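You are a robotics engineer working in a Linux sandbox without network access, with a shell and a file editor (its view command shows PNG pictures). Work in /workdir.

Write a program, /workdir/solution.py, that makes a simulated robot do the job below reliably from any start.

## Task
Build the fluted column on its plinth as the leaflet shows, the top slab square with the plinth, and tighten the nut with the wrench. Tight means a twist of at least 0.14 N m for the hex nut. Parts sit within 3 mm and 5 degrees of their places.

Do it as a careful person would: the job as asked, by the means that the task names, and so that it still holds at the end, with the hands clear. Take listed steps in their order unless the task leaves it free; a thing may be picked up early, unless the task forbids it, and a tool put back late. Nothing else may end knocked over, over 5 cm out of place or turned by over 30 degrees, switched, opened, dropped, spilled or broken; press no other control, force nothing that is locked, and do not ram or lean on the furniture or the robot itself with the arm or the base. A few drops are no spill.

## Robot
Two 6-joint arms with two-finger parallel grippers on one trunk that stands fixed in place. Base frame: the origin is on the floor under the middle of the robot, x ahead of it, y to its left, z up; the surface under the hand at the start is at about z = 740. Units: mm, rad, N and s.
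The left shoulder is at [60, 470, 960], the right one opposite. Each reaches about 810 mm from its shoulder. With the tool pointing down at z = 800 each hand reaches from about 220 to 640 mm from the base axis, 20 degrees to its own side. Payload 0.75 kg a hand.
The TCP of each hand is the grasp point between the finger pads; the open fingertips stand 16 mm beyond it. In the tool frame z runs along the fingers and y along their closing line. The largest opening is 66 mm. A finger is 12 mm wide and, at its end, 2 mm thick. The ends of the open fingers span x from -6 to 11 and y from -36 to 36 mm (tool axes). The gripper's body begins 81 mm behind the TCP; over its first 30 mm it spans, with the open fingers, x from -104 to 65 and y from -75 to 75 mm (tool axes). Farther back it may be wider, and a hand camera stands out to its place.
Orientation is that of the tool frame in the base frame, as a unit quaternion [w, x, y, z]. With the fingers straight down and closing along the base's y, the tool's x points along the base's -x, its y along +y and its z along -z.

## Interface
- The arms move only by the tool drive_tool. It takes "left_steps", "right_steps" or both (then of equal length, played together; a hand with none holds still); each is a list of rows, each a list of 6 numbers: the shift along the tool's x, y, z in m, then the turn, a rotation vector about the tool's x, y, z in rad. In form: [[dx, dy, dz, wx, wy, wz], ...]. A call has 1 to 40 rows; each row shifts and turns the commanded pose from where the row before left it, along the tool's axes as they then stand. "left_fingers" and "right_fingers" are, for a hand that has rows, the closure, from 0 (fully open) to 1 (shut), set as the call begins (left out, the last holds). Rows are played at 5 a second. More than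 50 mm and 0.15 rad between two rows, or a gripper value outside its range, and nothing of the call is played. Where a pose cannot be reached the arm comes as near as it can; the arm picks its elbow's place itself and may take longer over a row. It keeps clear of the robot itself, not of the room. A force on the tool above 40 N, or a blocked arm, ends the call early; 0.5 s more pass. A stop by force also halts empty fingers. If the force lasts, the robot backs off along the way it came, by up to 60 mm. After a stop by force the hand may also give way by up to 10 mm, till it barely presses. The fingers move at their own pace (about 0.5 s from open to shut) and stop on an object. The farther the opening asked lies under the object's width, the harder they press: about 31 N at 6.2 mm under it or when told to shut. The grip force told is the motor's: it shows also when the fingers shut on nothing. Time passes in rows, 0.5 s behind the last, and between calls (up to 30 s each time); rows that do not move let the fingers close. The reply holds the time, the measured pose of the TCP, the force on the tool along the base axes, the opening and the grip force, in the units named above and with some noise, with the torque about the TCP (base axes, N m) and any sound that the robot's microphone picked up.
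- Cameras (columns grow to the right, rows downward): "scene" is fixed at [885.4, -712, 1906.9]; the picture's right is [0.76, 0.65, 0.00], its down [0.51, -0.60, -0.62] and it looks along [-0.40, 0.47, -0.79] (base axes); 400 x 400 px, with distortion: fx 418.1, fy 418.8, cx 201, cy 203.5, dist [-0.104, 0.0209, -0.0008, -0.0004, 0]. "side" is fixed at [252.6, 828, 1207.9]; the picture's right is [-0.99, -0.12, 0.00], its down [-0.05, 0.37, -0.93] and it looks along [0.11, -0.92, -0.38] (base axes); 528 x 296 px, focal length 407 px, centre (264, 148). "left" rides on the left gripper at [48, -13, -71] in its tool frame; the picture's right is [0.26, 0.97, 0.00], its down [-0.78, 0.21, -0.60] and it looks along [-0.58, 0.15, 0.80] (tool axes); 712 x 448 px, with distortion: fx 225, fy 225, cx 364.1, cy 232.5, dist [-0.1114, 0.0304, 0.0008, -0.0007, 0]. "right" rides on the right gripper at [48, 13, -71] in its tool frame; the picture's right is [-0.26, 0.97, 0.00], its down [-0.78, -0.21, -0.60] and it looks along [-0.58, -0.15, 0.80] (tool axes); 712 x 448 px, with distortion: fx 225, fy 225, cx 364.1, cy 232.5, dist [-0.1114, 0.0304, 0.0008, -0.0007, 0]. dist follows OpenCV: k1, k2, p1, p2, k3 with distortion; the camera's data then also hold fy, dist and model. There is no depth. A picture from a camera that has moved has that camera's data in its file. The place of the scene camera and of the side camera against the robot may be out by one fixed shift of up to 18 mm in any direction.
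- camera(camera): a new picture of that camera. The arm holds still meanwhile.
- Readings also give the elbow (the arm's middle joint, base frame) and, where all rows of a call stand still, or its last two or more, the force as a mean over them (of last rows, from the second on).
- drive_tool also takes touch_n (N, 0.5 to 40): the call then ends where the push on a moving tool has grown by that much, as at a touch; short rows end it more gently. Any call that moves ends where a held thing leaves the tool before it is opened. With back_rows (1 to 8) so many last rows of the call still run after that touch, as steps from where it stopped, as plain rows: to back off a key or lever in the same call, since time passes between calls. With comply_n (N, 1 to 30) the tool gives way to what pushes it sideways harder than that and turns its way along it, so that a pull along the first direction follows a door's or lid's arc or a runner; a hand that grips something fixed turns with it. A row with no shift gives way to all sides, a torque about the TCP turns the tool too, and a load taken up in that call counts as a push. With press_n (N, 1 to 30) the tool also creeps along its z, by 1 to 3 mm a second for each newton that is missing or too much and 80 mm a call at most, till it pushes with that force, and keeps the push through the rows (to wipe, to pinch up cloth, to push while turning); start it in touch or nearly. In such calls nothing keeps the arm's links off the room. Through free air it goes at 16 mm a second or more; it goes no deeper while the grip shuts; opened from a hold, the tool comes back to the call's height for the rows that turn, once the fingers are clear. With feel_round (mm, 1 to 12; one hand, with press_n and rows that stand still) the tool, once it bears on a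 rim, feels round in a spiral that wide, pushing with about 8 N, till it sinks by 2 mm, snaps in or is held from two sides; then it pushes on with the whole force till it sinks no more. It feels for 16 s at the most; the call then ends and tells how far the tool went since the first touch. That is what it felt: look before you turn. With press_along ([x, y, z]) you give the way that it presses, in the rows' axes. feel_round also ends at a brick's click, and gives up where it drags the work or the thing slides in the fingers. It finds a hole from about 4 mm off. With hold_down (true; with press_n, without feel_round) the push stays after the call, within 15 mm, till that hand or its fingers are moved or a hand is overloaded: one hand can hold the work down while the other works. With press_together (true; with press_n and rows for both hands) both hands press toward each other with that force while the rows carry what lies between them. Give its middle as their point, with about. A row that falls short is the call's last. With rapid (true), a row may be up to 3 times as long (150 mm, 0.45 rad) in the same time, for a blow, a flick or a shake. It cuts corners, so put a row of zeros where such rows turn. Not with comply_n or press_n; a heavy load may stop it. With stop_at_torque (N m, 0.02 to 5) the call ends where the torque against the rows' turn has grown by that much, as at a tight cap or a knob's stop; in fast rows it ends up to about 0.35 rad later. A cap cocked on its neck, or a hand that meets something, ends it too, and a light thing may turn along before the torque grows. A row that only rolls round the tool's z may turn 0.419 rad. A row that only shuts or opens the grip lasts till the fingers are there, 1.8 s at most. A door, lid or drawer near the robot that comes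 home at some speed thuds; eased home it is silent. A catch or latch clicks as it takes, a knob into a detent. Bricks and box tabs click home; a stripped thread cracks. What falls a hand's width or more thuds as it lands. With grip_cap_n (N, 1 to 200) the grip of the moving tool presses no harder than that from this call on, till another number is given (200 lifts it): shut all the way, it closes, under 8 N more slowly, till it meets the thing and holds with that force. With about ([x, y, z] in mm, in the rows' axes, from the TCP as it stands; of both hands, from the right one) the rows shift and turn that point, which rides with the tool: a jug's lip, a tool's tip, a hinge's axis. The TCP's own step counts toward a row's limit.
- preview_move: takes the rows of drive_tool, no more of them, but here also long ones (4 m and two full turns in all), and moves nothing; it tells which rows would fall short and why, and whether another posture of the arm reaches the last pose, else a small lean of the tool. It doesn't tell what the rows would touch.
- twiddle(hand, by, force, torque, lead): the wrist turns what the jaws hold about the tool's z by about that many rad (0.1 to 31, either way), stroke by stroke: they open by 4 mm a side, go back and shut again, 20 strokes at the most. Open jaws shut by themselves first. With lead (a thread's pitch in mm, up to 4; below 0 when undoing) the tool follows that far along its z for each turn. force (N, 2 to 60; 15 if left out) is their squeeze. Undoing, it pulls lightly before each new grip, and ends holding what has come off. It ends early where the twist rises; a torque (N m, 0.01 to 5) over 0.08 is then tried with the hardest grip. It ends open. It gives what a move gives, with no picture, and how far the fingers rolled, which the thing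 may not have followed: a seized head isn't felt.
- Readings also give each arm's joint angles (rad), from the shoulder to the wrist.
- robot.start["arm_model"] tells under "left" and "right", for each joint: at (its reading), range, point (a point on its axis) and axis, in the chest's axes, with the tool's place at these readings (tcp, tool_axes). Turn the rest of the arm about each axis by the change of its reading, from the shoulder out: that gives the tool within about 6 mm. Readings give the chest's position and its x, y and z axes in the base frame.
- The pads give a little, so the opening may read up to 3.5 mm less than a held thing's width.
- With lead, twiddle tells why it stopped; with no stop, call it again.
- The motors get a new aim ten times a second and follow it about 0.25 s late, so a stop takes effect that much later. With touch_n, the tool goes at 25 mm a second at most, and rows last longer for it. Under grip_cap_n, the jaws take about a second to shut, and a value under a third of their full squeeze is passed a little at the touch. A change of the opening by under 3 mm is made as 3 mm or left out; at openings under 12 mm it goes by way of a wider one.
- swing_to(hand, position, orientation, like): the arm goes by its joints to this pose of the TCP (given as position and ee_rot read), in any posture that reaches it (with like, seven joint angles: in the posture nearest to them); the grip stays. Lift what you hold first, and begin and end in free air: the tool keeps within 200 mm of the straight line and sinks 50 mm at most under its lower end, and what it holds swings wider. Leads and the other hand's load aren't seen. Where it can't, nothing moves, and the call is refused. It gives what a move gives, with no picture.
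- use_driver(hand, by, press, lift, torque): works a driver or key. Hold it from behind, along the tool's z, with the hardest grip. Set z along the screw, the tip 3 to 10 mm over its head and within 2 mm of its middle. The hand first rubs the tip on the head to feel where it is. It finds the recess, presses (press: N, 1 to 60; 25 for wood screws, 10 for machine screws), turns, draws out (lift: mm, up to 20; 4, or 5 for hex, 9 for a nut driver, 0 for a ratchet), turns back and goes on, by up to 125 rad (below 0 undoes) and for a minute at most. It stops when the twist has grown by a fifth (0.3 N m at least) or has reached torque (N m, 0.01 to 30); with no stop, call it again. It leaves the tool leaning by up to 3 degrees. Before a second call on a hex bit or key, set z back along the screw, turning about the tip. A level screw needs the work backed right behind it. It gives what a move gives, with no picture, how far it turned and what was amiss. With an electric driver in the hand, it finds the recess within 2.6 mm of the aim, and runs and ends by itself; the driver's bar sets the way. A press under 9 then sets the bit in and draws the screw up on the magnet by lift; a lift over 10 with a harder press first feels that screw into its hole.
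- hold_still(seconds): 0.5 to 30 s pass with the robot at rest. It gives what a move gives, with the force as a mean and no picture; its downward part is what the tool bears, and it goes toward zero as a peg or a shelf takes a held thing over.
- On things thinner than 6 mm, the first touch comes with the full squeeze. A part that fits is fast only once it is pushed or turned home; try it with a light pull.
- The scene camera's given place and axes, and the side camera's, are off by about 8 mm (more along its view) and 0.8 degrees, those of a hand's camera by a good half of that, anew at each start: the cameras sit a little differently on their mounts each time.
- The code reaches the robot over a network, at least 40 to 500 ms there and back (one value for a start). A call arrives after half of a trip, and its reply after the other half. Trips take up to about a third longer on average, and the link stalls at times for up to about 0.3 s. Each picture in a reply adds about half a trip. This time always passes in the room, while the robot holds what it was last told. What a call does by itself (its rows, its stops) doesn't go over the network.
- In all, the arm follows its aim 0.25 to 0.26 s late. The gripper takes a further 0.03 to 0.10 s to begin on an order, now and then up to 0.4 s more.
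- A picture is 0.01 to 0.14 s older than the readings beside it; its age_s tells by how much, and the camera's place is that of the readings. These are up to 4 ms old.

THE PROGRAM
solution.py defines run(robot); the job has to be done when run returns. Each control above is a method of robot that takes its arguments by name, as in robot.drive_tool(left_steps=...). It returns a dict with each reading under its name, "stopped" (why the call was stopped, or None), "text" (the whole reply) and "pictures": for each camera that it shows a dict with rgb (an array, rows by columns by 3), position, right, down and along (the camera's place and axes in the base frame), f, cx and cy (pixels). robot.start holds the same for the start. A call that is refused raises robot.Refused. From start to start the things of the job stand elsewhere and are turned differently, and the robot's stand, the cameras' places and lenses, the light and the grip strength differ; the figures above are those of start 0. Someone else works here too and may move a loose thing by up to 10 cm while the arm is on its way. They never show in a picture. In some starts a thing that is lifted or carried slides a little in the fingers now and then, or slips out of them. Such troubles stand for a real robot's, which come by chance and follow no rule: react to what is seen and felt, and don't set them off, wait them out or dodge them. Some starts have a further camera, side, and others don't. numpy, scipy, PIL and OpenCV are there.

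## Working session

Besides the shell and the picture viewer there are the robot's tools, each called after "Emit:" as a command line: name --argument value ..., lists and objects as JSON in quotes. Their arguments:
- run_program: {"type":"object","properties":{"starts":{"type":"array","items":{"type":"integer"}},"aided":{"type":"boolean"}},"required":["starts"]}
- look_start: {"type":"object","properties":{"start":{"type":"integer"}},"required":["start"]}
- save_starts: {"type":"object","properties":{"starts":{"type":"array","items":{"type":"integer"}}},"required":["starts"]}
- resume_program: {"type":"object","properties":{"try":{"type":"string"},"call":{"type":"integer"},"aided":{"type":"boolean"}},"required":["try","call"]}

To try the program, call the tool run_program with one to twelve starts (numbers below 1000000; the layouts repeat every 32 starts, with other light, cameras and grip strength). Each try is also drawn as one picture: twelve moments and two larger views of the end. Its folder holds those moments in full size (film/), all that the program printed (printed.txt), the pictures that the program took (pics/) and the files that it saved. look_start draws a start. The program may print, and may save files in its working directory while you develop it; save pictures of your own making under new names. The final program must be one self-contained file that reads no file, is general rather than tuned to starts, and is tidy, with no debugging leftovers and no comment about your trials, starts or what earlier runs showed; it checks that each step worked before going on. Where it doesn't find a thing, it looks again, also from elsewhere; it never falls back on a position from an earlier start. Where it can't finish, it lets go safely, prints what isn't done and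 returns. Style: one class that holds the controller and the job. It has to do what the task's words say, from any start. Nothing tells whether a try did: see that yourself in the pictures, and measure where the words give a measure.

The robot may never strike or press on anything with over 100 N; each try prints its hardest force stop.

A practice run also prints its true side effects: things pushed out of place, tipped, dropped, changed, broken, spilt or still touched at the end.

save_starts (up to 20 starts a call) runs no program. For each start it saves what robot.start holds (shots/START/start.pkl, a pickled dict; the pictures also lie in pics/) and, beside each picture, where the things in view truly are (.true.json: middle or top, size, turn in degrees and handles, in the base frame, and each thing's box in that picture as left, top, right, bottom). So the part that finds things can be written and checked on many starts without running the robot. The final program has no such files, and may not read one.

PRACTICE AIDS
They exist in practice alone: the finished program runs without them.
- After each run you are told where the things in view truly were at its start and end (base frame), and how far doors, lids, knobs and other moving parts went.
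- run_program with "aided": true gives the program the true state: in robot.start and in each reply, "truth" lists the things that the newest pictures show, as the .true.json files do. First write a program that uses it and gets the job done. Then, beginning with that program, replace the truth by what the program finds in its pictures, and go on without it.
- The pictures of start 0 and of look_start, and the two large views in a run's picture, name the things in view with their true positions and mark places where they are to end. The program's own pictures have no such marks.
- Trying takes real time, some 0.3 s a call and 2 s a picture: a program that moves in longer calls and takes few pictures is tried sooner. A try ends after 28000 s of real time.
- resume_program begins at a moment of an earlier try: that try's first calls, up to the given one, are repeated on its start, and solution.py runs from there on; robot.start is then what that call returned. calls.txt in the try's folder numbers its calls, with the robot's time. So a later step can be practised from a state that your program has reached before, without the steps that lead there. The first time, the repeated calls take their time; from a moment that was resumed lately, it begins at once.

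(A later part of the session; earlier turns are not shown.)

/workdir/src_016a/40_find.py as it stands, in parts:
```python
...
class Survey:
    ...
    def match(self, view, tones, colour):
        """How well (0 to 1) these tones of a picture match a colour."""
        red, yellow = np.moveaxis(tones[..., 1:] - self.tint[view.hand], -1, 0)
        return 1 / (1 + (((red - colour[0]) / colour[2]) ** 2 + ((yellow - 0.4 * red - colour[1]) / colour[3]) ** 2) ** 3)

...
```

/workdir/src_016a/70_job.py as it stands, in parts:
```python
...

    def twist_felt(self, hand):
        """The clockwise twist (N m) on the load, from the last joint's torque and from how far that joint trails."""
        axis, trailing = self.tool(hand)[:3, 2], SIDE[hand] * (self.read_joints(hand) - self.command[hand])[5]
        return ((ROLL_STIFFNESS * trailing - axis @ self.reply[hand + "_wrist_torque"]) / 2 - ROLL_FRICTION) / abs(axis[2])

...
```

```bash
cd /workdir && for s in 135 149 140; do echo "== $s"; sed -n '/next: \[.tighten/,$p' runs/016_start$s/log.txt | sed -E 's/ +/ /g; s/\[ /[/g; s/\. / /g; s/\.\]/]/g; s/^ //; s/twist_felt/tw/' | grep -v "check\|free_hand" | cut -c1-130; done
```

```text
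== 135
---- 716 1191s cpu 55 next: ['tighten the nut']
725 1204s take spanner left w12.5 lean -10 cost 3.9 width 12.5 at [235 -38 753]
729 1211s gauge score 0.64 n141 doubt [0.5 0.2 0.4] moved [0.4 0.7 0.1 -0.1 -0 0.5] local [0.7 -0.4 0.3]
734 1217s guide z198.1 calls 5 off [-1.1 0.2 -0.9 -0 0.2 -0.3] F[3 -8 -3]
736 1221s guide z198.1 calls 2 off [-5.4 -1.8 1.8 -0.1 0.3 -0.4] F[-9 11 -2]
737 1223s tw 0.05 turned 0 off [-4 -1.8 -0.7 0.1 0.5 4.9] w12.5
738 1225s tw 0.10 turned 5 off [-4.1 -1.3 -0.5 -0.3 0.5 0.1] w12.5
739 1226s tw 0.11 turned 10 off [-3.8 -0.3 -0.1 -0.2 0.6 -4.8] w12.5
740 1228s tw 0.07 turned 15 off [-3.6 -0 0.1 -0.2 0.3 -9.9] w12.5
741 1230s tw 0.09 turned 20 off [-4.1 -0.7 0.4 -0 0.4 -14.9] w12.5
742 1232s tw 0.04 turned 25 off [-3.3 -0.5 0.6 -0.2 0.4 -20.2] w12.5
743 1234s tw -0.03 turned 30 off [-3.1 -0.7 0.8 -0.2 0.3 -25.4] w12.5
744 1236s tw -0.04 turned 30 off [-4.8 0.1 0.4 -0.1 0.1 -30.5] w12.5
745 1238s tw -0.02 turned 30 off [-3.7 0.1 0.3 -0.1 0.3 -35.6] w12.5
746 1239s tw -0.09 turned 30 off [-3.9 -1 0.5 -0.3 0.4 -40.6] w12.5
747 1241s tw -0.09 turned 30 off [-4.2 -4.7 1.6 -0.2 -0 -45.9] w12.5
748 1243s tw -0.20 turned 30 off [-6.8 -4.3 0.8 -0.4 0.1 -51.4] w12.5
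749 1245s tw -0.13 turned 30 off [-6.8 -3.4 0.8 -0.1 0.3 -56.1] w12.5
750 1247s tw -0.12 turned 30 off [-5.3 -2.6 0.9 0 0.2 -61 ] w12.5
751 1248s tw -0.13 turned 30 off [-5.5 -1.9 0.6 -0 0.4 -66 ] w12.5
752 1250s tw -0.13 turned 30 off [-5.8 -1.5 0.6 0.3 0.2 -71 ] w12.5
753 1252s tw -0.15 turned 30 off [-5.7 -2 0.6 -0 0.2 -76.1] w12.5
754 1254s tw -0.19 turned 30 off [-5.7 -1.9 1.6 -0.3 0.1 -81.4] w12.5
755 1256s tw -0.18 turned 30 off [-5.5 -2.6 1.6 -0.2 0 -86.2] w12.5
756 1258s tw -0.21 turned 30 off [-4 -1.7 1.5 -0.1 0.1 -91.4] w12.5
757 1259s tw -0.18 turned 30 off [-4 -0.7 1.4 -0.1 0.1 -96 ] w12.5
763 1271s gauge score 0.69 n283 doubt [0.3 0.2 0.2] moved [-1 -1.1 5.5 -1.1 -3.2 -0.8] local [-0.3 -0.6 0.1]
766 1275s guide z198.1 calls 3 off [0.9 0.3 0.4 0.4 0.1 -0.7] F[-3 5 -1]
768 1279s guide z198.1 calls 2 off [-1.1 0.8 2.8 -0 0.2 0.4] F[-6 8 1]
769 1281s tw 0.07 turned 30 off [-1.4 0.5 1 0 0.3 -34.5] w12.5
770 1282s tw 0.03 turned 35 off [-1.6 0.9 1.7 0 0.2 -39.7] w12.5
771 1284s tw -0.04 turned 40 off [-3.2 0.5 -1.4 0.5 0.4 -45.1] w12.5
772 1286s tw -0.09 turned 40 off [-1.9 -0.8 -1.1 0.2 0.3 -50.4] w12.5
773 1288s tw -0.02 turned 40 off [-0.5 0 2.5 0.1 0 -54.9] w12.5
774 1290s tw -0.04 turned 40 off [-0.1 0.7 1.3 -0 -0 -60 ] w12.5
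775 1292s tw -0.03 turned 40 off [1.2 -0.1 1 0.2 -0.4 -64.8] w12.5
776 1293s tw 0.03 turned 40 off [0.4 -1.1 0.7 0.3 -0.2 -69.7] w12.5
777 1295s tw 0.00 turned 40 off [0.7 1.2 0.3 0.2 -0.3 -74.6] w12.5
778 1297s tw -0.03 turned 40 off [0.5 -0.4 0.2 0.1 -0.2 -80 ] w12.5
779 1299s tw -0.04 turned 40 off [1 0.1 0.8 0.4 -0.4 -85 ] w12.5
780 1301s tw -0.01 turned 40 off [0.4 -0.1 0.7 0.3 0.1 -89.9] w12.5
781 1302s tw -0.02 turned 40 off [0.5 -0.2 1.1 0.3 -0.1 -94.9] w12.5
787 1312s gauge score 0.71 n277 doubt [0.4 0.2 0.3] moved [0.1 0.5 8.1 0.2 -6.9 0.5] local [0.2 0.2 0.3]
792 1318s guide z198.1 calls 5 off [-0.1 -0.4 0 0 -0.1 -0.2] F[-4 7 -3]
794 1322s guide z198.1 calls 2 off [-3 -1.5 2.8 -0.1 0.4 -0.1] F[-7 8 3]
795 1324s tw 0.02 turned 40 off [-1.8 -0.6 2.4 0.1 0 -33.8] w12.5
796 1326s tw 0.08 turned 40 off [-1.1 -0.1 1.7 0.1 0.1 -38.1] w12.5
797 1328s tw 0.01 turned 45 off [-2.2 0.5 0.2 0.3 0.3 -43.6] w12.5
798 1329s tw -0.07 turned 45 off [-1.8 -0.2 -1 0.4 0.4 -49 ] w12.5
799 1331s tw -0.02 turned 45 off [-0.3 2.1 -1.1 0.4 0.3 -53.6] w12.5
800 1333s tw 0.02 turned 45 off [0 2.1 -0.5 0.3 0.3 -58.3] w12.5
801 1335s tw 0.01 turned 45 off [0 2 -0.6 0 0.4 -63.4] w12.5
802 1337s tw 0.01 turned 45 off [0.4 1.5 -0.4 0.2 0.5 -68.4] w12.5
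803 1339s tw 0.10 turned 45 off [0.3 1.9 -0.4 0.1 0.4 -73 ] w12.5
804 1340s tw 0.03 turned 50 off [0.6 1.8 -0.4 0.1 0.5 -78.3] w12.5
805 1342s tw 0.02 turned 55 off [0.8 1.3 -0.6 0 0.5 -83.3] w12.5
806 1344s tw 0.09 turned 55 off [1 2 -0.6 -0.2 0.5 -87.9] w12.5
807 1346s tw 0.02 turned 60 off [1.2 1.6 -0.6 0.5 0.4 -93.3] w12.5
813 1356s gauge score 0.64 n294 doubt [0.3 0.2 0.2] moved [-1.7 0.5 7 0.4 -5.7 0.1] local [0.5 -0.2 1.1]
817 1361s guide z198.1 calls 4 off [0 -0.6 -0.2 -0 0.1 -0.5] F[-4 7 -1]
819 1365s guide z198.1 calls 2 off [-2.7 -1.1 1.2 0.3 0.3 0 ] F[-14 18 -3]
820 1367s tw 0.24 turned 60 off [-4.4 0.8 -1.4 0.4 0.7 -31.1] w12.8
821 1369s tw 0.37 turned 65 off [-4.6 0.2 -0.6 0.2 0.7 -35.6] w13.0
826 1379s gauge score 0.71 n158 doubt [0.7 0.2 0.8] moved [0.1 0.6 6.2 -0.7 -2.9 0.4] local [0.3 0.2 0.6]
828 1382s guide z22.6 calls 2 off [0.9 0.2 0.8 0 -0 0.1] F[-0 2 -5]
829 1384s guide z16.6 calls 1 off [1.5 0.5 3.4 0.2 -0.2 0.7] F[2 -5 10]
832 1388s let_go off [1.3 -0.4 2.3 -0.7 -2.3 0.3] TRUE [-179 47 19] r185.1 az165 yaw -90.0 tilt 2
The column is built and its nut is tight.
END calls 838 t 1400 cpu 58 rss 326 left []
== 149
---- 611 1202s cpu 62 next: ['tighten the nut']
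622 1222s take spanner left w12.5 lean 0 cost 2.8 width 12.6 at [255 76 756]
626 1230s gauge score 0.61 n167 doubt [0.1 0.2 0.3] moved [-0.7 -1.2 -0.3 0.4 0 -0.7] local [0.7 -0.6 -0.2]
628 1234s guide z197.9 calls 2 off [0.6 0.2 -0.7 0.1 -0 0.3] F[5 -9 1]
630 1238s guide z197.9 calls 2 off [-6 -2.6 0.3 -0.2 0.3 -1.1] F[-8 7 -2]
631 1240s tw 0.00 turned 0 off [-0.3 -0.9 -0.2 -0.1 -0.2 27.5] w12.6
632 1242s tw 0.02 turned 0 off [-0.5 -0.9 -0.3 -0 0.1 22.8] w12.6
633 1244s tw 0.01 turned 0 off [-0.4 -1.1 -0.2 -0.4 0.1 17.7] w12.6
634 1246s tw 0.03 turned 0 off [-0.5 -1 -0.3 -0 -0.1 12.6] w12.6
635 1248s tw 0.10 turned 5 off [-0.6 -1.5 -0.4 0.1 -0.2 7.9] w12.6
636 1250s tw 0.12 turned 10 off [-0.8 -1.6 -0.3 -0.2 0 3.2] w12.6
637 1251s tw 0.09 turned 15 off [-1 -1.6 -0.6 -0 0.1 -2.2] w12.6
638 1253s tw 0.06 turned 20 off [-1.1 -1.4 -0.7 0.1 0 -7.3] w12.6
639 1255s tw 0.13 turned 25 off [-1.2 -1.4 -0.6 0.3 0.1 -12 ] w12.6
640 1257s tw 0.14 turned 30 off [-2 -1.4 -0.6 -0 0.2 -16.9] w12.6
641 1259s tw 0.19 turned 35 off [-1.5 -1.6 -0.6 0 0.3 -21.7] w12.6
642 1261s tw 0.18 turned 40 off [-1.2 -1.8 -0.2 0 0.3 -26.7] w12.6
643 1263s tw 0.14 turned 45 off [-2.1 -1.5 -0.2 -0.1 0.3 -31.9] w12.6
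644 1265s tw 0.15 turned 50 off [-2 -1.4 -0.1 -0 0.2 -37 ] w12.6
645 1267s tw 0.23 turned 55 off [-1.9 -1.5 0.1 0.1 0.1 -41.8] w12.8
646 1269s tw 0.27 turned 60 off [-1.5 -1.3 0.2 0.1 0.2 -46.5] w12.8
647 1271s tw 0.22 turned 65 off [-1 -1.2 0.1 0.1 0.3 -51.8] w12.8
652 1282s gauge score 0.57 n205 doubt [0.2 0.2 0.4] moved [0.7 0.8 2.3 -4.9 0.5 0.6] local [-0.9 0.7 0.6]
653 1284s guide z21.4 calls 1 off [-1 -0.1 0.9 0.1 0.1 -0.3] F[1 -1 2]
654 1286s guide z15.4 calls 1 off [0.3 -0.7 2.5 0.1 -0.2 -0.4] F[-2 2 5]
657 1290s let_go off [0.4 0.8 -1.3 0.5 0.6 -0.2] TRUE [-163 65 19] r175.5 az158 yaw -92.0 tilt 0
The column is built and its nut is tight.
END calls 661 t 1298 cpu 63 rss 330 left []
== 140
---- 573 1205s cpu 52 next: ['tighten the nut']
582 1221s take spanner left w12.5 lean 0 cost 2.8 width 12.6 at [240 64 757]
586 1229s gauge score 0.63 n120 doubt [0.2 0.3 0.5] moved [-0.8 2.2 -14.6 1.1 9.1 1.5] local [1.2 -0.2 -0.3]
593 1240s guide z198.6 calls 7 off [1 -0.1 -1 -0.2 -0 0.1] F[3 -4 -3]
595 1244s guide z198.6 calls 2 off [-0.2 -0.3 0.2 0.2 -0.2 -0.3] F[3 -3 -4]
596 1246s tw 0.00 turned 0 off [-0.3 -1.2 -0.9 0.1 0.1 7.7] w12.6
597 1249s tw -0.01 turned 0 off [0.6 -2.1 -0.5 -0.1 -0 2.5] w12.6
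598 1251s tw -0.02 turned 0 off [0.2 -1.7 0.1 -0 0.1 -2.5] w12.6
599 1253s tw -0.01 turned 0 off [-0.2 -1.4 -0.6 0 0.2 -7.3] w12.6
600 1255s tw -0.04 turned 0 off [0.3 -1.3 -0.1 -0.3 -0 -12.5] w12.6
601 1257s tw -0.02 turned 0 off [1.1 -1.3 -0.3 -0.3 0.1 -17.3] w12.6
602 1259s tw -0.03 turned 0 off [0.3 -0.9 -1.6 -0.2 0.2 -22.4] w12.6
603 1262s tw -0.00 turned 0 off [0.2 -1.9 -0.4 -0.1 0.2 -27.4] w12.6
604 1264s tw 0.00 turned 0 off [0.9 -1 -0.4 -0.2 0.2 -32.3] w12.6
605 1266s tw -0.03 turned 0 off [0.4 -1.5 -0.3 -0.1 0.1 -37.6] w12.6
606 1268s tw -0.03 turned 0 off [0.2 -2.1 -0.8 -0.2 -0 -42.6] w12.6
607 1270s tw -0.04 turned 0 off [0.1 -0.8 -2.6 -0 0.4 -47.4] w12.6
608 1272s tw -0.04 turned 0 off [-0.2 0.6 -2.4 -0.1 0.6 -52.2] w12.6
609 1274s tw -0.05 turned 0 off [-1.5 0.3 -1.3 -0.1 0.5 -57.7] w12.6
610 1276s tw -0.02 turned 0 off [-0.6 0.1 -2.3 0 0.7 -62.6] w12.6
611 1278s tw -0.06 turned 0 off [-0.8 0.8 -1.8 -0.2 0.5 -67.6] w12.6
612 1280s tw -0.00 turned 0 off [-0.5 -0.1 -2.1 -0.1 0.4 -72.3] w12.6
613 1282s tw -0.07 turned 0 off [0.1 0.2 -1.6 -0.2 0.5 -77.6] w12.6
614 1285s tw -0.03 turned 0 off [-0.4 0.2 -1.6 -0.1 0.5 -82.5] w12.6
615 1287s tw -0.02 turned 0 off [-0.4 0 -1.3 -0.1 0.1 -87.3] w12.6
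616 1289s tw -0.00 turned 0 off [-0.1 -0 -1 -0.1 0.2 -92.2] w12.6
619 1296s gauge score 0.65 n164 doubt [0.2 0.3 0.5] moved [1 1.9 -4.1 1.9 -0.3 0.8] local [0.4 -0.4 -0.6]
622 1301s guide z198.6 calls 3 off [0.3 0.4 0.2 0 0.6 -0 ] F[3 -4 -4]
623 1304s guide z198.6 calls 1 off [-0.4 0.1 -1.4 0.2 0.3 -0.1] F[-6 6 -2]
624 1306s tw -0.01 turned 0 off [1.3 -1.8 2.3 -0.4 -0.2 -30.8] w12.6
625 1308s tw -0.05 turned 0 off [0.4 -0.1 -1.3 0 0.2 -36.1] w12.6
626 1311s tw -0.02 turned 0 off [-0.2 1 -1.2 -0.1 0.4 -40.7] w12.6
627 1313s tw -0.05 turned 0 off [-0.5 0.5 -1.7 -0.1 0.5 -46.2] w12.6
628 1315s tw -0.05 turned 0 off [-0.5 0.8 -1.5 -0.2 0.2 -51 ] w12.6
629 1317s tw -0.03 turned 0 off [-1 1.2 -1.5 -0.1 0.2 -55.9] w12.6
630 1319s tw -0.05 turned 0 off [-0.2 1.4 -1.4 -0.3 0.4 -61 ] w12.6
631 1321s tw -0.05 turned 0 off [-0.5 0.7 -1.1 -0.1 0.1 -66.1] w12.6
632 1323s tw -0.04 turned 0 off [-0.5 -0.1 -1.6 -0.2 0.5 -71 ] w12.6
633 1325s tw -0.04 turned 0 off [-0.3 0.5 -1.8 -0.2 0.2 -75.9] w12.6
634 1328s tw -0.03 turned 0 off [0.2 1 -0.8 -0.1 0.3 -80.9] w12.6
635 1330s tw -0.06 turned 0 off [0.3 0.9 -0.4 -0.1 0 -86.1] w12.6
636 1332s tw -0.03 turned 0 off [0.6 0.5 -0.9 0.2 0.1 -91 ] w12.6
639 1339s gauge score 0.65 n130 doubt [0.2 0.3 0.5] moved [-0.3 0.2 -1.6 -1.1 0.2 -0 ] local [0.8 -0.4 -0.3]
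641 1343s guide z198.6 calls 2 off [1 -0.4 -0.2 0.2 -0.1 0 ] F[1 -1 -4]
643 1348s guide z198.6 calls 2 off [-0.4 0.3 -1.4 -0.2 0.3 -0.1] F[-5 5 -3]
644 1350s tw -0.03 turned 0 off [0.7 -1.3 2.6 -0.3 -0.2 -29.7] w12.6
645 1352s tw -0.03 turned 0 off [0.7 -0.9 2.2 -0.5 -0.2 -34.6] w12.6
646 1354s tw -0.00 turned 0 off [-0.9 1 -2.7 0.1 0.6 -39.5] w12.6
647 1356s tw -0.04 turned 0 off [-0.4 0.5 -0.8 -0.3 0.3 -44.4] w12.6
648 1358s tw -0.04 turned 0 off [-0.4 1 -0.5 -0.1 0.5 -49.6] w12.6
649 1360s tw -0.04 turned 0 off [-0.4 0.5 -0.7 -0.2 0.4 -54.6] w12.6
650 1362s tw -0.04 turned 0 off [-0.1 1 -1.2 -0.2 0.5 -59.6] w12.6
651 1364s tw -0.07 turned 0 off [-0.6 1 -1.3 -0.3 0.4 -64.7] w12.6
652 1366s tw -0.07 turned 0 off [-0.8 0.7 -1.2 -0.1 0.4 -70 ] w12.6
653 1369s tw -0.02 turned 0 off [-0.3 0.2 -1.9 -0.1 0.6 -74.6] w12.6
654 1371s tw -0.03 turned 0 off [-0.5 -0.3 -0.9 -0.1 0.5 -79.7] w12.6
655 1373s tw -0.01 turned 0 off [-0.3 -0.5 -0.8 -0.1 0.5 -84.6] w12.6
656 1375s tw -0.03 turned 0 off [-0.5 -0.1 -0.6 -0.1 0.1 -89.6] w12.6
659 1383s gauge score 0.64 n128 doubt [0.2 0.3 0.3] moved [-0.1 -0.1 -0 -0.3 0.1 -0.1] local [0.8 -0.2 -0.2]
667 1395s guide z198.6 calls 8 off [-0.7 0.3 0.3 0.4 0.2 -0.1] F[0 -1 -4]
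669 1399s guide z198.6 calls 2 off [-0.3 0 -0.3 -0.3 0.3 0.2] F[2 -3 -3]
670 1401s tw -0.04 turned 0 off [-0.6 -2.1 2.7 -0.3 -0.2 -28.5] w12.6
671 1403s tw -0.06 turned 0 off [-0.3 -1.1 2.3 -0.2 -0.2 -33.6] w12.6
672 1406s tw -0.09 turned 0 off [-0.2 -1.2 -1.3 -0.3 0.1 -38.6] w12.6
673 1408s tw -0.05 turned 0 off [-1 -0.2 -1.4 -0.1 0.5 -43.3] w12.6
674 1410s tw -0.03 turned 0 off [-1.2 -0.6 -2.1 0 0.6 -48.3] w12.6
675 1412s tw -0.07 turned 0 off [-0 -0.4 -1.2 -0 0.6 -53.6] w12.6
676 1414s tw -0.09 turned 0 off [-1.3 0.3 -0.8 -0.2 0.5 -58.6] w12.6
677 1416s tw -0.02 turned 0 off [-0.6 0.1 -1.4 -0.1 0.3 -63.1] w12.6
678 1418s tw -0.00 turned 0 off [-0.4 -0.4 -0.9 0.1 0.4 -68.2] w12.6
679 1420s tw -0.02 turned 0 off [-1.7 0.1 -1 -0.2 0.5 -73.2] w12.6
680 1422s tw -0.02 turned 0 off [-0.8 -0.2 -0.8 -0.1 0.6 -78.4] w12.6
681 1424s tw -0.03 turned 0 off [-1.7 -0.8 -0.7 -0.1 0.4 -83.6] w12.6
682 1426s tw -0.03 turned 0 off [-1.1 -0.5 0.1 -0 0.2 -88.5] w12.6
685 1434s gauge score 0.65 n129 doubt [0.2 0.2 0.3] moved [0 0 -0.2 -0.3 0.1 0 ] local [0.5 -0.1 -0.3]
691 1444s guide z198.6 calls 6 off [-1.5 0.2 -0.2 0.1 0.3 0.5] F[4 -5 -2]
693 1448s guide z198.6 calls 2 off [-1 -1.6 0.1 -0.2 0.3 -0.2] F[3 -4 -3]
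694 1450s tw -0.07 turned 0 off [0.1 -2.5 2.7 -0.4 0 -27.4] w12.6
695 1452s tw -0.05 turned 0 off [-0.1 -3.2 2.2 -0.4 0.1 -32.4] w12.6
696 1454s tw -0.05 turned 0 off [0.2 -2.1 2 -0.4 -0.1 -37.4] w12.6
697 1456s tw -0.05 turned 0 off [-1 -0.5 -0.6 0.1 0.3 -42.5] w12.6
698 1459s tw -0.05 turned 0 off [-0.9 -1.4 0.7 -0.2 0 -47.4] w12.6
699 1461s tw -0.04 turned 0 off [-1.5 0.4 -1 0.2 0.3 -52.4] w12.6
700 1463s tw -0.00 turned 0 off [-2.3 -1.2 -1.6 -0 0.7 -57.4] w12.6
701 1465s tw -0.05 turned 0 off [-1.7 0 -2.1 0.1 0.6 -62.5] w12.6
702 1467s tw -0.05 turned 0 off [-1.4 0.2 -1.9 -0.3 0.6 -67.5] w12.6
703 1469s tw -0.05 turned 0 off [-2.3 0.2 -1.6 -0.1 0.7 -72.5] w12.6
704 1471s tw -0.02 turned 0 off [-1.1 -0 -1 -0 0.2 -77.3] w12.6
705 1473s tw -0.05 turned 0 off [-1.6 -0.4 -1.1 -0.4 0.3 -82.4] w12.6
706 1476s tw -0.04 turned 0 off [-1.8 -0.3 -1.3 0.1 0.5 -87.4] w12.6
707 1478s tw -0.05 turned 0 off [-1.7 -0.2 -1.1 -0.1 0.3 -92.5] w12.6
713 1491s gauge score 0.49 n376 doubt [0.2 0.2 0.2] moved [-1.5 -3.2 15.3 -5.7 -6 -1.8] local [0.7 -0.1 -0.2]
717 1499s guide z198.6 calls 4 off [0.7 -0.5 0.5 0.1 0.2 -0.2] F[-4 3 -1]
719 1503s guide z198.6 calls 2 off [-3 0.6 -2 0.4 0.7 -0.1] F[0 1 -5]
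720 1505s tw -0.02 turned 0 off [-0.9 -0.5 0.8 -0.3 0.3 -31.2] w12.6
721 1507s tw -0.06 turned 0 off [1 -1 3.5 -0.2 -0.6 -36.7] w12.6
722 1509s tw -0.04 turned 0 off [0.3 -2.5 3.2 -0.6 -0.3 -41.4] w12.6
723 1511s tw -0.03 turned 0 off [0.8 -1.3 2.1 -0.3 -0.2 -46.3] w12.6
724 1514s tw -0.08 turned 0 off [1.3 -0.9 2.8 -0.1 -0.4 -51.6] w12.6
725 1516s tw -0.07 turned 0 off [0.3 -1.8 -1.1 -0.3 0.2 -56.5] w12.6
726 1518s tw -0.03 turned 0 off [-0.4 -1 -1.8 -0.1 0.2 -61.3] w12.6
727 1520s tw -0.08 turned 0 off [-0.1 -0.9 -0.7 -0.4 0.2 -66.4] w12.6
728 1522s tw -0.04 turned 0 off [-0.1 -0.3 -1.1 -0.2 0.1 -71.4] w12.6
729 1524s tw -0.10 turned 0 off [-2 -0.2 -1.8 -0.4 0.7 -76.5] w12.6
730 1526s tw -0.04 turned 0 off [-1.6 -0.2 -1.6 -0.5 0.7 -81.2] w12.6
731 1528s tw -0.02 turned 0 off [-2.1 0.9 -1.9 -0.3 0.7 -86.2] w12.6
732 1530s tw -0.07 turned 0 off [-1.6 0.4 -1.9 -0.3 0.5 -91.4] w12.6
738 1544s gauge score 0.66 n326 doubt [0.1 0.2 0.2] moved [-0.3 -0.8 8.3 4.8 -4.9 -0.2] local [0.8 0.2 -0.5]
739 1547s guide z198.6 calls 1 off [-1.1 0 -0.1 -0 0 -0.1] F[-6 5 -1]
741 1552s guide z198.6 calls 2 off [-1 0.4 -0.2 -0.1 0.4 0.4] F[-9 10 4]
742 1554s tw 0.15 turned 0 off [1.6 1.1 3.1 -0.1 -0.2 -29.3] w12.6
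743 1556s tw 0.27 turned 5 off [1.3 0.8 3.4 -0.1 -0.2 -33.7] w12.8
744 1558s tw 0.37 turned 10 off [0.9 1.3 3.3 -0.3 0 -38.4] w13.0
745 1560s tw 0.08 turned 15 off [1 4.3 1.9 0.4 0.4 -44.4] w12.6
746 1562s tw -0.05 turned 20 off [-0.4 4.6 0.1 0.4 0.8 -50.1] w12.6
747 1565s tw -0.11 turned 20 off [-1.6 2.6 0 0.1 0.8 -55.3] w12.6
748 1567s tw -0.04 turned 20 off [1.3 1.4 -2.4 0.2 0.4 -60 ] w12.6
749 1569s tw -0.01 turned 20 off [0.2 -0 -2.4 0.2 0.2 -64.9] w12.6
750 1571s tw -0.06 turned 20 off [-0.6 0.4 -1.8 -0.1 0.6 -70.2] w12.6
751 1573s tw -0.02 turned 20 off [-0.4 -0.1 -2 0.2 0.4 -75.1] w12.6
752 1575s tw -0.03 turned 20 off [0.1 -0.2 -2.2 0 0.5 -80 ] w12.6
753 1577s tw 0.00 turned 20 off [-0.2 -0.5 -2.1 -0.1 0.6 -84.8] w12.6
754 1579s tw -0.06 turned 20 off [0 0.6 -0.8 -0.2 0.3 -90.2] w12.6
757 1587s gauge score 0.70 n159 doubt [0.4 0.2 0.6] moved [0.7 -0.2 8.3 -4.3 -4.7 -0.1] local [1 -0.2 0.2]
764 1598s guide z198.6 calls 7 off [-0.2 -0.7 -0.3 0.2 0.4 0.1] F[0 0 -4]
766 1602s guide z198.6 calls 2 off [-1.2 0.9 -0.8 0.3 0.4 0 ] F[1 -2 -4]
767 1604s tw -0.05 turned 20 off [0.9 0.9 1.2 -0.1 0.1 -29 ] w12.6
768 1606s tw 0.09 turned 20 off [1.4 0.8 2.5 -0 -0.2 -33.4] w12.6
769 1608s tw 0.14 turned 25 off [0.4 0.2 3.7 -0.1 -0.1 -38.1] w12.6
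770 1611s tw -0.03 turned 30 off [1.7 0.9 4 -0 -0.3 -43.8] w12.6
771 1613s tw -0.01 turned 30 off [0.4 -1.4 0.7 -0.2 -0.1 -49 ] w12.6
772 1615s tw 0.01 turned 30 off [0 -1.7 0.3 -0.2 -0.2 -53.7] w12.6
773 1617s tw 0.00 turned 30 off [-0.1 -1.6 0.5 -0.4 -0.1 -59.1] w12.6
774 1619s tw 0.05 turned 30 off [-0.4 -1.8 0.3 -0.3 -0.2 -63.9] w12.6
775 1621s tw 0.05 turned 35 off [-0.4 -1.9 0.1 -0.4 0 -68.8] w12.6
776 1623s tw -0.01 turned 40 off [-0.6 -2 0.8 -0.3 -0 -73.9] w12.6
777 1626s tw 0.03 turned 40 off [-0.5 -2.2 0.3 -0.3 -0.2 -78.8] w12.6
778 1628s tw 0.07 turned 45 off [-0.7 -2.3 -0.2 -0.3 0.3 -83.4] w12.6
779 1630s tw 0.06 turned 50 off [-0.8 -2.1 -0.1 -0.4 0.2 -88.5] w12.6
Looking again, because the nut does not come tight.
---- 780 1634s cpu 56 next: ['tighten the nut'] (in doubt)
787 1649s gauge score 0.69 n202 doubt [0.5 0.2 0.8] moved [-3.5 -0.2 5.5 -0.6 -6.6 -1.3] local [0.5 0.9 0.9]
788 1652s guide z21.1 calls 1 off [-0.5 -1.6 1.1 -0.1 -0.1 -0.1] F[-2 7 2]
789 1654s guide z15.1 calls 1 off [0.8 -1.5 2.3 0 -0.3 0.1] F[-2 2 2]
792 1658s let_go off [2.2 -2.2 1 -0.3 -1.4 0.6] TRUE [-181 47 19] r187.0 az165 yaw -89.0 tilt 2
still_there nut score 0.64 n254 likeness 0.26
859 1787s take_stock 20 views fitted 15 missing [] | spanne[236, 137, 762]
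872 1812s take spanner left w12.5 lean 10 cost 3.8 width 12.6 at [239 62 756]
876 1820s gauge score 0.69 n159 doubt [0.2 0.2 0.3] moved [-0.5 0.1 0.6 0 -0 -0 ] local [1.2 -1.6 0.3]
879 1826s guide z198.6 calls 3 off [-0.4 0.3 -0.1 -0.1 -0.4 -0.4] F[-4 6 -1]
881 1830s guide z198.6 calls 2 off [-8.4 -2.1 -0.4 -0.2 0.7 -1 ] F[-10 6 -1]
882 1833s tw 0.15 turned 55 off [-5.1 -3.2 1 -0.1 0.5 33.2] w12.6
883 1835s tw 0.19 turned 60 off [-5.3 -3.2 1.3 -0.2 0.3 28.2] w12.6
884 1837s tw 0.24 turned 65 off [-4.6 -3.5 0.9 -0.1 0.5 23.5] w12.8
885 1839s tw 0.27 turned 70 off [-3.4 -3.8 1.7 -0.4 0.3 18.7] w13.0
890 1851s gauge score 0.70 n161 doubt [0.6 0.2 1 ] moved [-1.3 0 3.5 4.1 -4.2 -0.5] local [-1.6 -0 1.9]
892 1855s guide z21.4 calls 2 off [-2.6 -1.4 -0.9 -0.1 0.1 -0.2] F[-4 7 0]
893 1857s guide z15.4 calls 1 off [-0.6 -0.9 0.8 0 -0.1 -0.3] F[-3 5 4]
896 1862s let_go off [-0.4 0.5 -1.5 -0.1 -1 -0.8] TRUE [-180 50 19] r186.8 az164 yaw -90.0 tilt 2
The column is built and its nut is tight.
END calls 900 t 1870 cpu 62 rss 346 left []
```

```bash
cd /workdir && cat > tw.py <<'E'
import sys,re
for s in sys.argv[2:]:
    print('==',s);on=False;tw=[]
    for l in open(f'runs/{sys.argv[1]}_start{s}/log.txt'):
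        on=on or "next: ['tighten" in l
        if not on or ' check ' in l or 'free_hand' in l: continue
        l=re.sub(r'\. ',' ',re.sub(r'\[ ','[',re.sub(' +',' ',l.strip()))).replace('.]',']')
        m=re.match(r'(\d+) \d+s twist_felt (\S+) turned (\S+) off \[(.*)\] w(.*)',l)
        if m: o=m[4].split();tw.append((m[1],float(m[2]),o,m[5]));continue
        if tw: print('  tw@%s a%s..%s:'%(tw[0][0],tw[0][2][5],tw[-1][2][5]),' '.join('%d'%round(t[1]*100) for t in tw),'| xyz',tw[0][2][:3],tw[-1][2][:3],'w',tw[-1][3]);tw=[]
        print(l[:175])
E
python3 tw.py 016 143 138 137 150 | sed "s/'//g; s/doubt \[[^]]*\] //; s/score //"
```

```text
== 143
---- 1170 1868s cpu 93 next: [tighten the nut]
1182 1886s take spanner left w12.5 lean -20 cost 5.2 width 12.6 at [291 -41 753]
1186 1891s gauge 0.69 n132 moved [-0.1 0.1 0.5 0.3 -0.1 -0.4] local [1.3 0.3 -0.1]
1188 1894s gauge 0.70 n131 moved [0.7 -1.5 0.1 -1.2 -2 -1.1] local [1.2 0.1 -0.3]
1190 1897s guide z198.0 calls 2 off [-0.6 -0.5 -0 -0.2 0.2 0.5] F[-7 10 -2]
1192 1901s guide z198.0 calls 2 off [-0.2 -1.6 -1.2 -0.3 0.3 -0.1] F[-7 9 -3]
  tw@1193 a-32.3..-72.2: 0 4 3 5 3 3 7 2 2 | xyz [-1.6, -0.6, 3] [-0.9, 0.5, -1.4] w 12.6
1204 1924s gauge 0.66 n125 moved [-0.7 1.7 6.9 0.8 -3.2 1.1] local [1.6 -0.5 -0.5]
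1208 1929s guide z198.0 calls 4 off [-0.2 -0.1 0.2 -0.1 0.1 -0.3] F[-5 8 -1]
1209 1932s guide z198.0 calls 1 off [0.2 0.6 -0 -0.1 0.2 0.2] F[-8 13 -2]
  tw@1210 a-10.6..-60.1: 9 5 16 14 16 17 18 20 19 24 27 | xyz [-0.7, 0.6, 1.9] [-1.4, 0.4, -0.9] w 12.6
1225 1962s gauge 0.69 n133 moved [-0 0 5.4 -1.8 -5.9 0.3] local [2 0.7 0.6]
1228 1966s guide z21.0 calls 3 off [-0.2 -1.6 -0.4 0.1 0.2 -0.2] F[1 -3 2]
1229 1968s guide z15.0 calls 1 off [0.5 -0.5 0.3 0.2 -0.4 -0.2] F[1 -1 4]
1232 1971s let_go off [1.7 -2.3 -1 0.6 -0.1 -0.2] TRUE [-173 49 19] r179.8 az164 yaw -90.0 tilt 2
The column is built and its nut is tight.
END calls 1236 t 1978 cpu 94 rss 395 left []
== 138
---- 738 1586s cpu 79 next: [tighten the nut]
747 1604s take spanner left w12.5 lean -10 cost 3.6 width 12.5 at [287 13 756]
754 1620s gauge 0.64 n216 moved [-0.6 -1.2 1.9 -4.2 -0.2 -0.3] local [0.3 -0.1 1 ]
756 1623s gauge 0.66 n133 moved [0.5 1.1 0.6 -0.1 -0.1 0.4] local [0.3 0.2 0.7]
760 1630s guide z198.7 calls 4 off [-0.1 0.3 0.8 0.2 -0 -0.2] F[6 -8 -1]
762 1634s guide z198.7 calls 2 off [-0.2 -0.3 -0.1 -0.1 0.5 0 ] F[2 -4 -2]
  tw@763 a-13.9..-83.7: 6 6 9 10 8 8 9 0 1 11 7 9 4 5 15 | xyz [0.1, -0.1, 0.4] [-0.2, 1.4, -1.3] w 12.5
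783 1678s gauge 0.64 n256 moved [1.1 -0.4 4.7 1.7 -5.2 -0.4] local [0.1 0.4 0.8]
784 1681s guide z198.7 calls 1 off [-0.3 0.6 -0.3 0 0.1 -0.1] F[-7 9 -2]
785 1684s guide z198.7 calls 1 off [-0.4 0.4 -0.6 0.1 0.2 0 ] F[-9 9 -3]
  tw@786 a-21.8..-31.3: 5 25 23 | xyz [1, 0.4, 0.6] [-0.2, -1, 2.7] w 12.7
OVER from here
OVER turned 80 slab T[0 0 186] y180.0 t0 strap T[0 -1 195] y-91.0 t0 nut T[0 0 201] y-114.0 t0 plinth T[0 0 105] y-91.0 t0
  tw@790 a-36.4..-46: 23 30 33 | xyz [-0.5, -1.3, 2.6] [-0.9, -1.3, -0.1] w 12.7
OVER turned 95 slab T[0 0 186] y179.0 t0 strap T[1 -1 195] y-91.0 t0 nut T[0 0 201] y-128.0 t0 plinth T[0 0 105] y-91.0 t0
  tw@794 a-51.2..-60.8: 29 34 36 | xyz [-1.8, -1.4, -0.5] [-2.4, -1.3, -0.7] w 12.9
OVER turned 110 slab T[0 0 186] y178.0 t0 strap T[1 -1 195] y-92.0 t0 nut T[0 0 201] y-142.0 t0 plinth T[0 0 105] y-91.0 t0
  tw@798 a-65.9..-75.5: 40 42 45 | xyz [-1.9, -0.9, -1] [-1.7, -0.8, -1] w 13.1
OVER turned 125 slab T[2 0 186] y178.0 t1 strap T[3 -1 196] y-93.0 t1 nut T[3 0 202] y-156.0 t1 plinth T[1 0 106] y-91.0 t1
  tw@802 a-80.5..-80.5: 44 | xyz [-1.7, -0.7, -0.9] [-1.7, -0.7, -0.9] w 13.5
808 1727s gauge 0.58 n302 moved [-1.4 0.8 1.5 1 0.1 0.7] local [0.1 1.1 1.1]
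814 1736s guide z198.7 calls 6 off [-0.3 -0.3 0.3 -0.3 -0 -0.2] F[-3 2 0]
816 1741s guide z198.7 calls 2 off [-1.1 0.3 -1.6 0.3 0.6 -0.3] F[0 -1 -4]
OVER from here
OVER turned 130 slab T[0 0 186] y178.0 t0 strap T[1 -1 195] y-92.0 t0 nut T[1 0 201] y-159.0 t0 plinth T[1 0 105] y-90.0 t0
  tw@818 a-17.9..-27.8: 37 46 48 | xyz [-1.6, -2.3, 0.8] [-5.6, -6.9, 2.5] w 14.1
OVER turned 145 slab T[0 1 186] y177.0 t0 strap T[1 0 195] y-93.0 t0 nut T[0 1 201] y-165.0 t0 plinth T[0 0 105] y-91.0 t0
  tw@822 a-32.9..-43: 47 53 48 | xyz [-7.1, -8.3, 3.3] [-9.3, -8.5, 1.9] w 15.4
OVER turned 160 slab T[2 2 187] y176.0 t1 strap T[3 1 196] y-94.0 t1 nut T[2 2 202] y-175.0 t1 plinth T[1 1 106] y-91.0 t1
  tw@826 a-47.9..-57.9: 52 57 57 | xyz [-9.9, -9.1, 1.9] [-11.7, -10.1, 2] w 16.3
OVER turned 175 slab T[5 0 187] y176.0 t1 strap T[6 -1 197] y-95.0 t1 nut T[6 0 202] y173.0 t1 plinth T[3 0 106] y-90.0 t2
  tw@830 a-62.8..-72.1: 62 59 73 | xyz [-11.9, -10.2, 2.6] [-8.6, -9.8, 4.5] w 18.2
OVER turned 190 slab T[15 0 190] y175.0 t5 strap T[17 -1 199] y-95.0 t5 nut T[16 0 205] y165.0 t5 plinth T[8 0 109] y-90.0 t5
  tw@834 a-76.8..-81.6: 77 77 | xyz [-6.6, -8.7, 4.9] [-4.3, -7.2, 6.1] w 19.2
838 1781s gauge 0.67 n150 moved [0 1.3 -0.2 0.1 -0 0.8] local [-0.1 0.7 0.7]
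846 1793s guide z198.7 calls 8 off [-0.1 1.3 1.1 0.2 -0.2 -0 ] F[8 -10 0]
848 1798s guide z198.7 calls 2 off [-1.3 1.3 -1 -0 0.7 0.3] F[-7 7 -0]
OVER from here
OVER turned 200 slab T[6 -1 188] y175.0 t2 strap T[7 -2 197] y-96.0 t2 nut T[7 -1 203] y159.0 t2 plinth T[4 -1 107] y-90.0 t2
  tw@850 a-19.9..-19.9: 8 | xyz [-0.5, 0.8, -1.7] [-0.5, 0.8, -1.7] w 12.7
858 1817s gauge 0.63 n265 moved [-3.6 0.1 7.4 0.8 -6.6 -0.3] local [0.5 0.9 2.3]
859 1820s guide z23.1 calls 1 off [-1.3 0.1 -1.2 0 0.3 -0.1] F[-4 8 -0]
860 1822s guide z17.1 calls 1 off [0.6 -0.2 2 0.1 -0 -0 ] F[-3 5 4]
863 1827s let_go off [1.5 -2.8 -0.7 -0.9 -2 -0.5] TRUE [-180 48 19] r186.3 az165 yaw -91.0 tilt 2
The column is built and its nut is tight.
END calls 869 t 1844 cpu 83 rss 409 left []
== 137
---- 888 1631s cpu 96 next: [tighten the nut]
898 1647s take spanner left w12.5 lean -10 cost 3.5 width 12.7 at [284 14 755]
902 1654s gauge 0.68 n125 moved [0.1 0 -0.5 -0.1 0 -0.1] local [-0.1 0.1 0.5]
904 1657s guide z198.5 calls 2 off [-0.5 -0.3 -0 0.1 0.3 0.2] F[-7 9 -3]
906 1661s guide z198.5 calls 2 off [-6.1 -3.2 1.3 -0.2 0.3 -0.5] F[-10 10 -1]
  tw@907 a6.6..-92.9: -5 5 0 4 2 3 -1 1 5 3 0 4 2 6 6 3 4 4 5 10 5 | xyz [-1.1, -0.3, 0.9] [0.9, 1.5, -0.1] w 12.7
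930 1708s gauge 0.64 n167 moved [1.3 0.2 5.2 -9.4 -2.3 0.2] local [0.3 0.2 0.3]
937 1717s guide z198.5 calls 7 off [0.7 -0.2 -0.1 0.3 0 -0.1] F[-4 5 1]
939 1721s guide z198.5 calls 2 off [-0.5 1.6 0.8 -0 0.1 0.8] F[-7 7 8]
  tw@940 a-30.9..-91.6: 7 13 6 1 -10 -14 -4 -5 -3 -3 -4 -4 -2 | xyz [-1.1, 2.4, 1.4] [-0.5, 0.8, -1.1] w 12.7
955 1752s gauge 0.63 n154 moved [1 -1.3 7.7 7.2 -6.1 -0.3] local [-0 0 0.1]
956 1755s guide z198.5 calls 1 off [0.2 -0.4 -0.5 0.1 0.1 0 ] F[-6 6 -2]
958 1759s guide z198.5 calls 2 off [-1.7 1.6 0.2 -0 0.5 0.5] F[-11 12 -2]
  tw@959 a-29.9..-90.1: 11 13 21 14 -2 -10 -10 -10 -2 -2 -2 -4 -1 | xyz [-0.9, 3, 1.4] [0.2, -0.2, -0.2] w 12.7
974 1790s gauge 0.63 n207 moved [0.9 -0.2 7.6 -10.5 -5.1 -0.5] local [0.1 0.1 -0.1]
975 1794s guide z198.5 calls 1 off [-0 0 0.7 -0.1 -0.3 -0.1] F[-5 8 -3]
977 1798s guide z198.5 calls 2 off [-2.8 0.8 -1.7 0.2 0.4 0.3] F[-7 7 -1]
  tw@978 a-28.5..-89: 2 7 7 2 0 -6 -12 -12 -1 0 -2 -5 -6 | xyz [-0.5, 2.2, 0.3] [0.3, -0.9, -0.3] w 12.4
993 1830s gauge 0.62 n226 moved [0.3 -2 6.2 6.3 -7.2 -1.1] local [0.4 0.9 0.4]
994 1832s guide z198.5 calls 1 off [-0.3 -0.1 0.4 -0 -0.1 -0.3] F[-9 11 -4]
996 1836s guide z198.5 calls 2 off [-0 -1 0.3 -0.3 0 -0.2] F[-11 12 -5]
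  tw@997 a-27.7..-92.6: -3 -4 1 -4 -3 -3 -4 -4 -2 2 0 -2 -1 -3 | xyz [-0, 0.9, 0.6] [0.5, 0.8, 0.4] w 12.4
1013 1870s gauge 0.59 n237 moved [-1 0.5 8.5 -4.7 -5.9 -0.2] local [0.6 0.7 0.4]
1021 1880s guide z198.5 calls 8 off [-4.1 1.4 -8.4 0.6 1.4 -0.2] F[-5 6 -2]
Looking again, because the left arm cannot reach that far.
---- 1021 1880s cpu 98 next: [tighten the nut] (in doubt)
1026 1889s gauge 0.62 n248 moved [0.7 -0.9 1.2 -0.7 -2.2 -0.5] local [3.3 1.1 -0.9]
1027 1892s guide z23.1 calls 1 off [-0.2 -0.5 -0.6 -0 0 -0.2] F[-4 9 1]
1028 1893s guide z17.1 calls 1 off [2.2 0.2 0.1 0.2 -0.3 -0.1] F[-3 7 4]
1031 1898s let_go off [0.9 -2 0.6 0.7 0.7 0 ] TRUE [-179 50 19] r185.9 az164 yaw -91.0 tilt 2
still_there nut 0.61 n265 likeness 0.22
1099 2009s take_stock 20 views fitted 15 missing [] | spanne[282, 91, 758]
1108 2025s take spanner left w12.5 lean -10 cost 4.4 width 12.2 at [284 15 755]
1112 2033s gauge 0.59 n224 moved [0.4 0.2 5.2 0 -0.8 0.4] local [0.8 -0.9 0.5]
1120 2043s guide z198.5 calls 8 off [-0.9 -0.4 1.7 -0.2 -0.4 -0.8] F[-1 2 -1]
1122 2047s guide z198.5 calls 2 off [1 -0.1 0.7 -0.2 0.3 0.2] F[4 -9 -1]
  tw@1123 a28.6..-45: -2 -1 -1 5 -4 1 7 9 0 -1 2 4 2 -1 33 47 | xyz [0.8, 0.4, 1.9] [-5.8, -6.6, -0.7] w 13.3
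OVER from here
OVER turned 135 slab T[2 -1 186] y84.0 t1 strap T[2 -2 195] y-98.0 t1 nut T[2 -1 201] y173.0 t1 plinth T[1 -1 105] y-91.0 t1
  tw@1140 a-50.1..-60.1: 54 63 72 | xyz [-9.2, -11.2, 0.4] [-13.8, -18.2, 6.3] w 17.7
OVER turned 150 slab T[14 -1 190] y84.0 t4 strap T[15 -2 199] y-97.0 t4 nut T[15 -1 205] y174.0 t4 plinth T[8 -1 109] y-90.0 t5
  tw@1144 a-64.5..-68.5: 88 98 | xyz [-12.7, -18.8, 11] [-6, -14.9, 15.7] w 20.9
!! call 1149 drive_tool stopped in row 19 (left hand): the held thing left the tool; the commanded pose is now the measured one []
Looking again, because the left arm was stopped: stopped in row 19 (left hand): the held thing left the tool; the commanded pose is now the measured one.
---- 1149 2099s cpu 104 next: [put the spanner back] (in doubt)
OUT OF TIME
END calls 1213 t 2202 cpu 104 rss 343 left [put the spanner back]
== 150
---- 999 1744s cpu 72 next: [tighten the nut]
1010 1758s take spanner left w12.5 lean -30 cost 4.9 width 12.6 at [334 15 753]
1014 1766s gauge 0.49 n181 moved [-1 0.5 0.3 -1.1 0.8 -0.1] local [0.1 0.2 0.9]
1017 1770s guide z198.3 calls 3 off [-0.3 0 -0.7 -0.2 -0 0.4] F[2 -4 2]
1019 1774s guide z198.3 calls 2 off [-6.3 -3.3 -0.7 -0.3 0.8 -0.8] F[-6 6 -0]
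  tw@1020 a17.5..-52.2: 3 9 7 7 3 5 3 15 12 6 9 15 8 -2 -7 | xyz [-6.3, -4, -3] [-0.4, 1.5, 1] w 12.6
1037 1809s gauge 0.62 n129 moved [-1.7 -1.4 9.9 3.2 -7.1 -0.9] local [0.5 -0.8 1 ]
1039 1813s guide z198.3 calls 2 off [-0.1 0 -0.9 -0.1 -0.1 -0 ] F[0 -2 4]
1041 1817s guide z198.3 calls 2 off [-5 -3.9 -0.8 -0.2 0.3 -0.6] F[-9 8 -1]
  tw@1042 a8.5..-50.5: -1 0 5 2 12 9 13 15 21 15 17 18 9 | xyz [-7.1, -3.9, -3.7] [0.9, 3.2, 3.3] w 12.6
1057 1849s gauge 0.61 n121 moved [0.1 2.6 2.4 5.7 -4.5 1.3] local [-0 -0.7 0.6]
1059 1852s guide z198.3 calls 2 off [0.5 0.3 0.2 0.2 -0.3 -0.4] F[7 -10 -0]
1061 1856s guide z198.3 calls 2 off [-4.4 -3.2 -0.8 -0.3 0.6 -0.6] F[-9 8 -0]
  tw@1062 a10.5..-49.2: 1 -1 2 0 8 12 6 -2 2 4 -3 -3 6 | xyz [-5, -3.9, -3.5] [-0.8, -0.1, -0.6] w 12.2
1080 1894s gauge 0.69 n293 moved [-1 1.7 7.2 -4.7 -4.4 1.3] local [-0.5 -0.2 0.3]
1082 1897s guide z198.3 calls 2 off [0.1 -0.1 -0.6 -0.3 0.2 0.4] F[-2 2 1]
1084 1901s guide z198.3 calls 2 off [-7.3 -2.5 0.1 -0.1 0.3 -0.4] F[-11 10 -2]
  tw@1085 a11.7..-47.9: 0 6 8 6 12 13 13 10 11 11 17 9 -1 | xyz [-5.5, -3.3, -0.9] [-0.1, 3.7, 1.5] w 12.2
1103 1936s gauge 0.66 n213 moved [-1.7 -0.3 4.8 -5 -3.5 -0.4] local [0.2 -0.9 1.1]
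1104 1939s guide z198.3 calls 1 off [-1.1 -0.3 -0.3 -0.1 0.2 -0.2] F[-9 11 -4]
1106 1942s guide z198.3 calls 2 off [-6.4 -3.3 2 -0.1 0.3 -0.6] F[-12 12 -3]
  tw@1107 a13..-51.6: 3 2 9 11 11 15 16 9 17 13 22 12 6 -2 | xyz [-5.2, -4.1, -1.5] [-0.5, 3, 2.1] w 12.6
1123 1976s gauge 0.61 n119 moved [0.2 1.4 -0.4 -0.1 0.1 1.2] local [-0.2 0.3 1.6]
1129 1983s guide z198.3 calls 6 off [0.3 0.8 -0.1 -0.2 -0.1 -0 ] F[2 -2 -3]
1131 1987s guide z198.3 calls 2 off [-1.1 -1 4.9 -0.3 -0.1 -0.1] F[-8 9 -3]
  tw@1132 a9.7..-50.5: 2 2 2 1 0 0 1 -3 0 2 3 4 0 | xyz [-0.1, 0.1, 2.1] [-0.6, -0.4, 0.7] w 12.6
1147 2019s gauge 0.62 n128 moved [1.3 -1 9.4 -3.2 -9.9 -1.9] local [-0.3 0.4 1.2]
1155 2029s guide z198.3 calls 8 off [-1.4 1.6 5.4 0.1 -0.2 -0.2] F[-0 -1 -4]
Looking again, because the left arm cannot reach that far.
---- 1155 2029s cpu 75 next: [tighten the nut] (in doubt)
1163 2044s gauge 0.62 n173 moved [-0 1 10.1 -0.7 -6.1 1.5] local [1.6 -0.1 0.7]
1164 2046s guide z22.1 calls 1 off [1.8 2 0.3 -0 -0.1 0.5] F[-4 7 1]
1165 2048s guide z16.1 calls 1 off [0.8 0.6 0 0.2 -0.1 0.2] F[2 -2 4]
1168 2053s let_go off [0.9 -2.1 0.7 -0.3 -1 0.4] TRUE [-180 46 19] r185.8 az166 yaw -90.0 tilt 2
still_there nut 0.52 n258 likeness 0.13
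1235 2164s take_stock 20 views fitted 15 missing [] | spanne[330, 90, 758]
1244 2180s take spanner left w12.5 lean -20 cost 5.5 width 12.6 at [333 13 753]
1248 2186s gauge 0.63 n158 moved [-0.1 -0.4 3.4 -10.5 1.9 -0.3] local [0.4 -0.9 0 ]
1256 2196s guide z198.3 calls 8 off [-0.2 -1.2 -2.1 0.1 0.1 0 ] F[-1 2 1]
1258 2200s guide z198.3 calls 2 off [-6.6 -4.2 0.1 -0 0.3 -0.6] F[-8 6 -0]
OUT OF TIME
END calls 1258 t 2200 cpu 80 rss 420 left [tighten the nut, put the spanner back]
```

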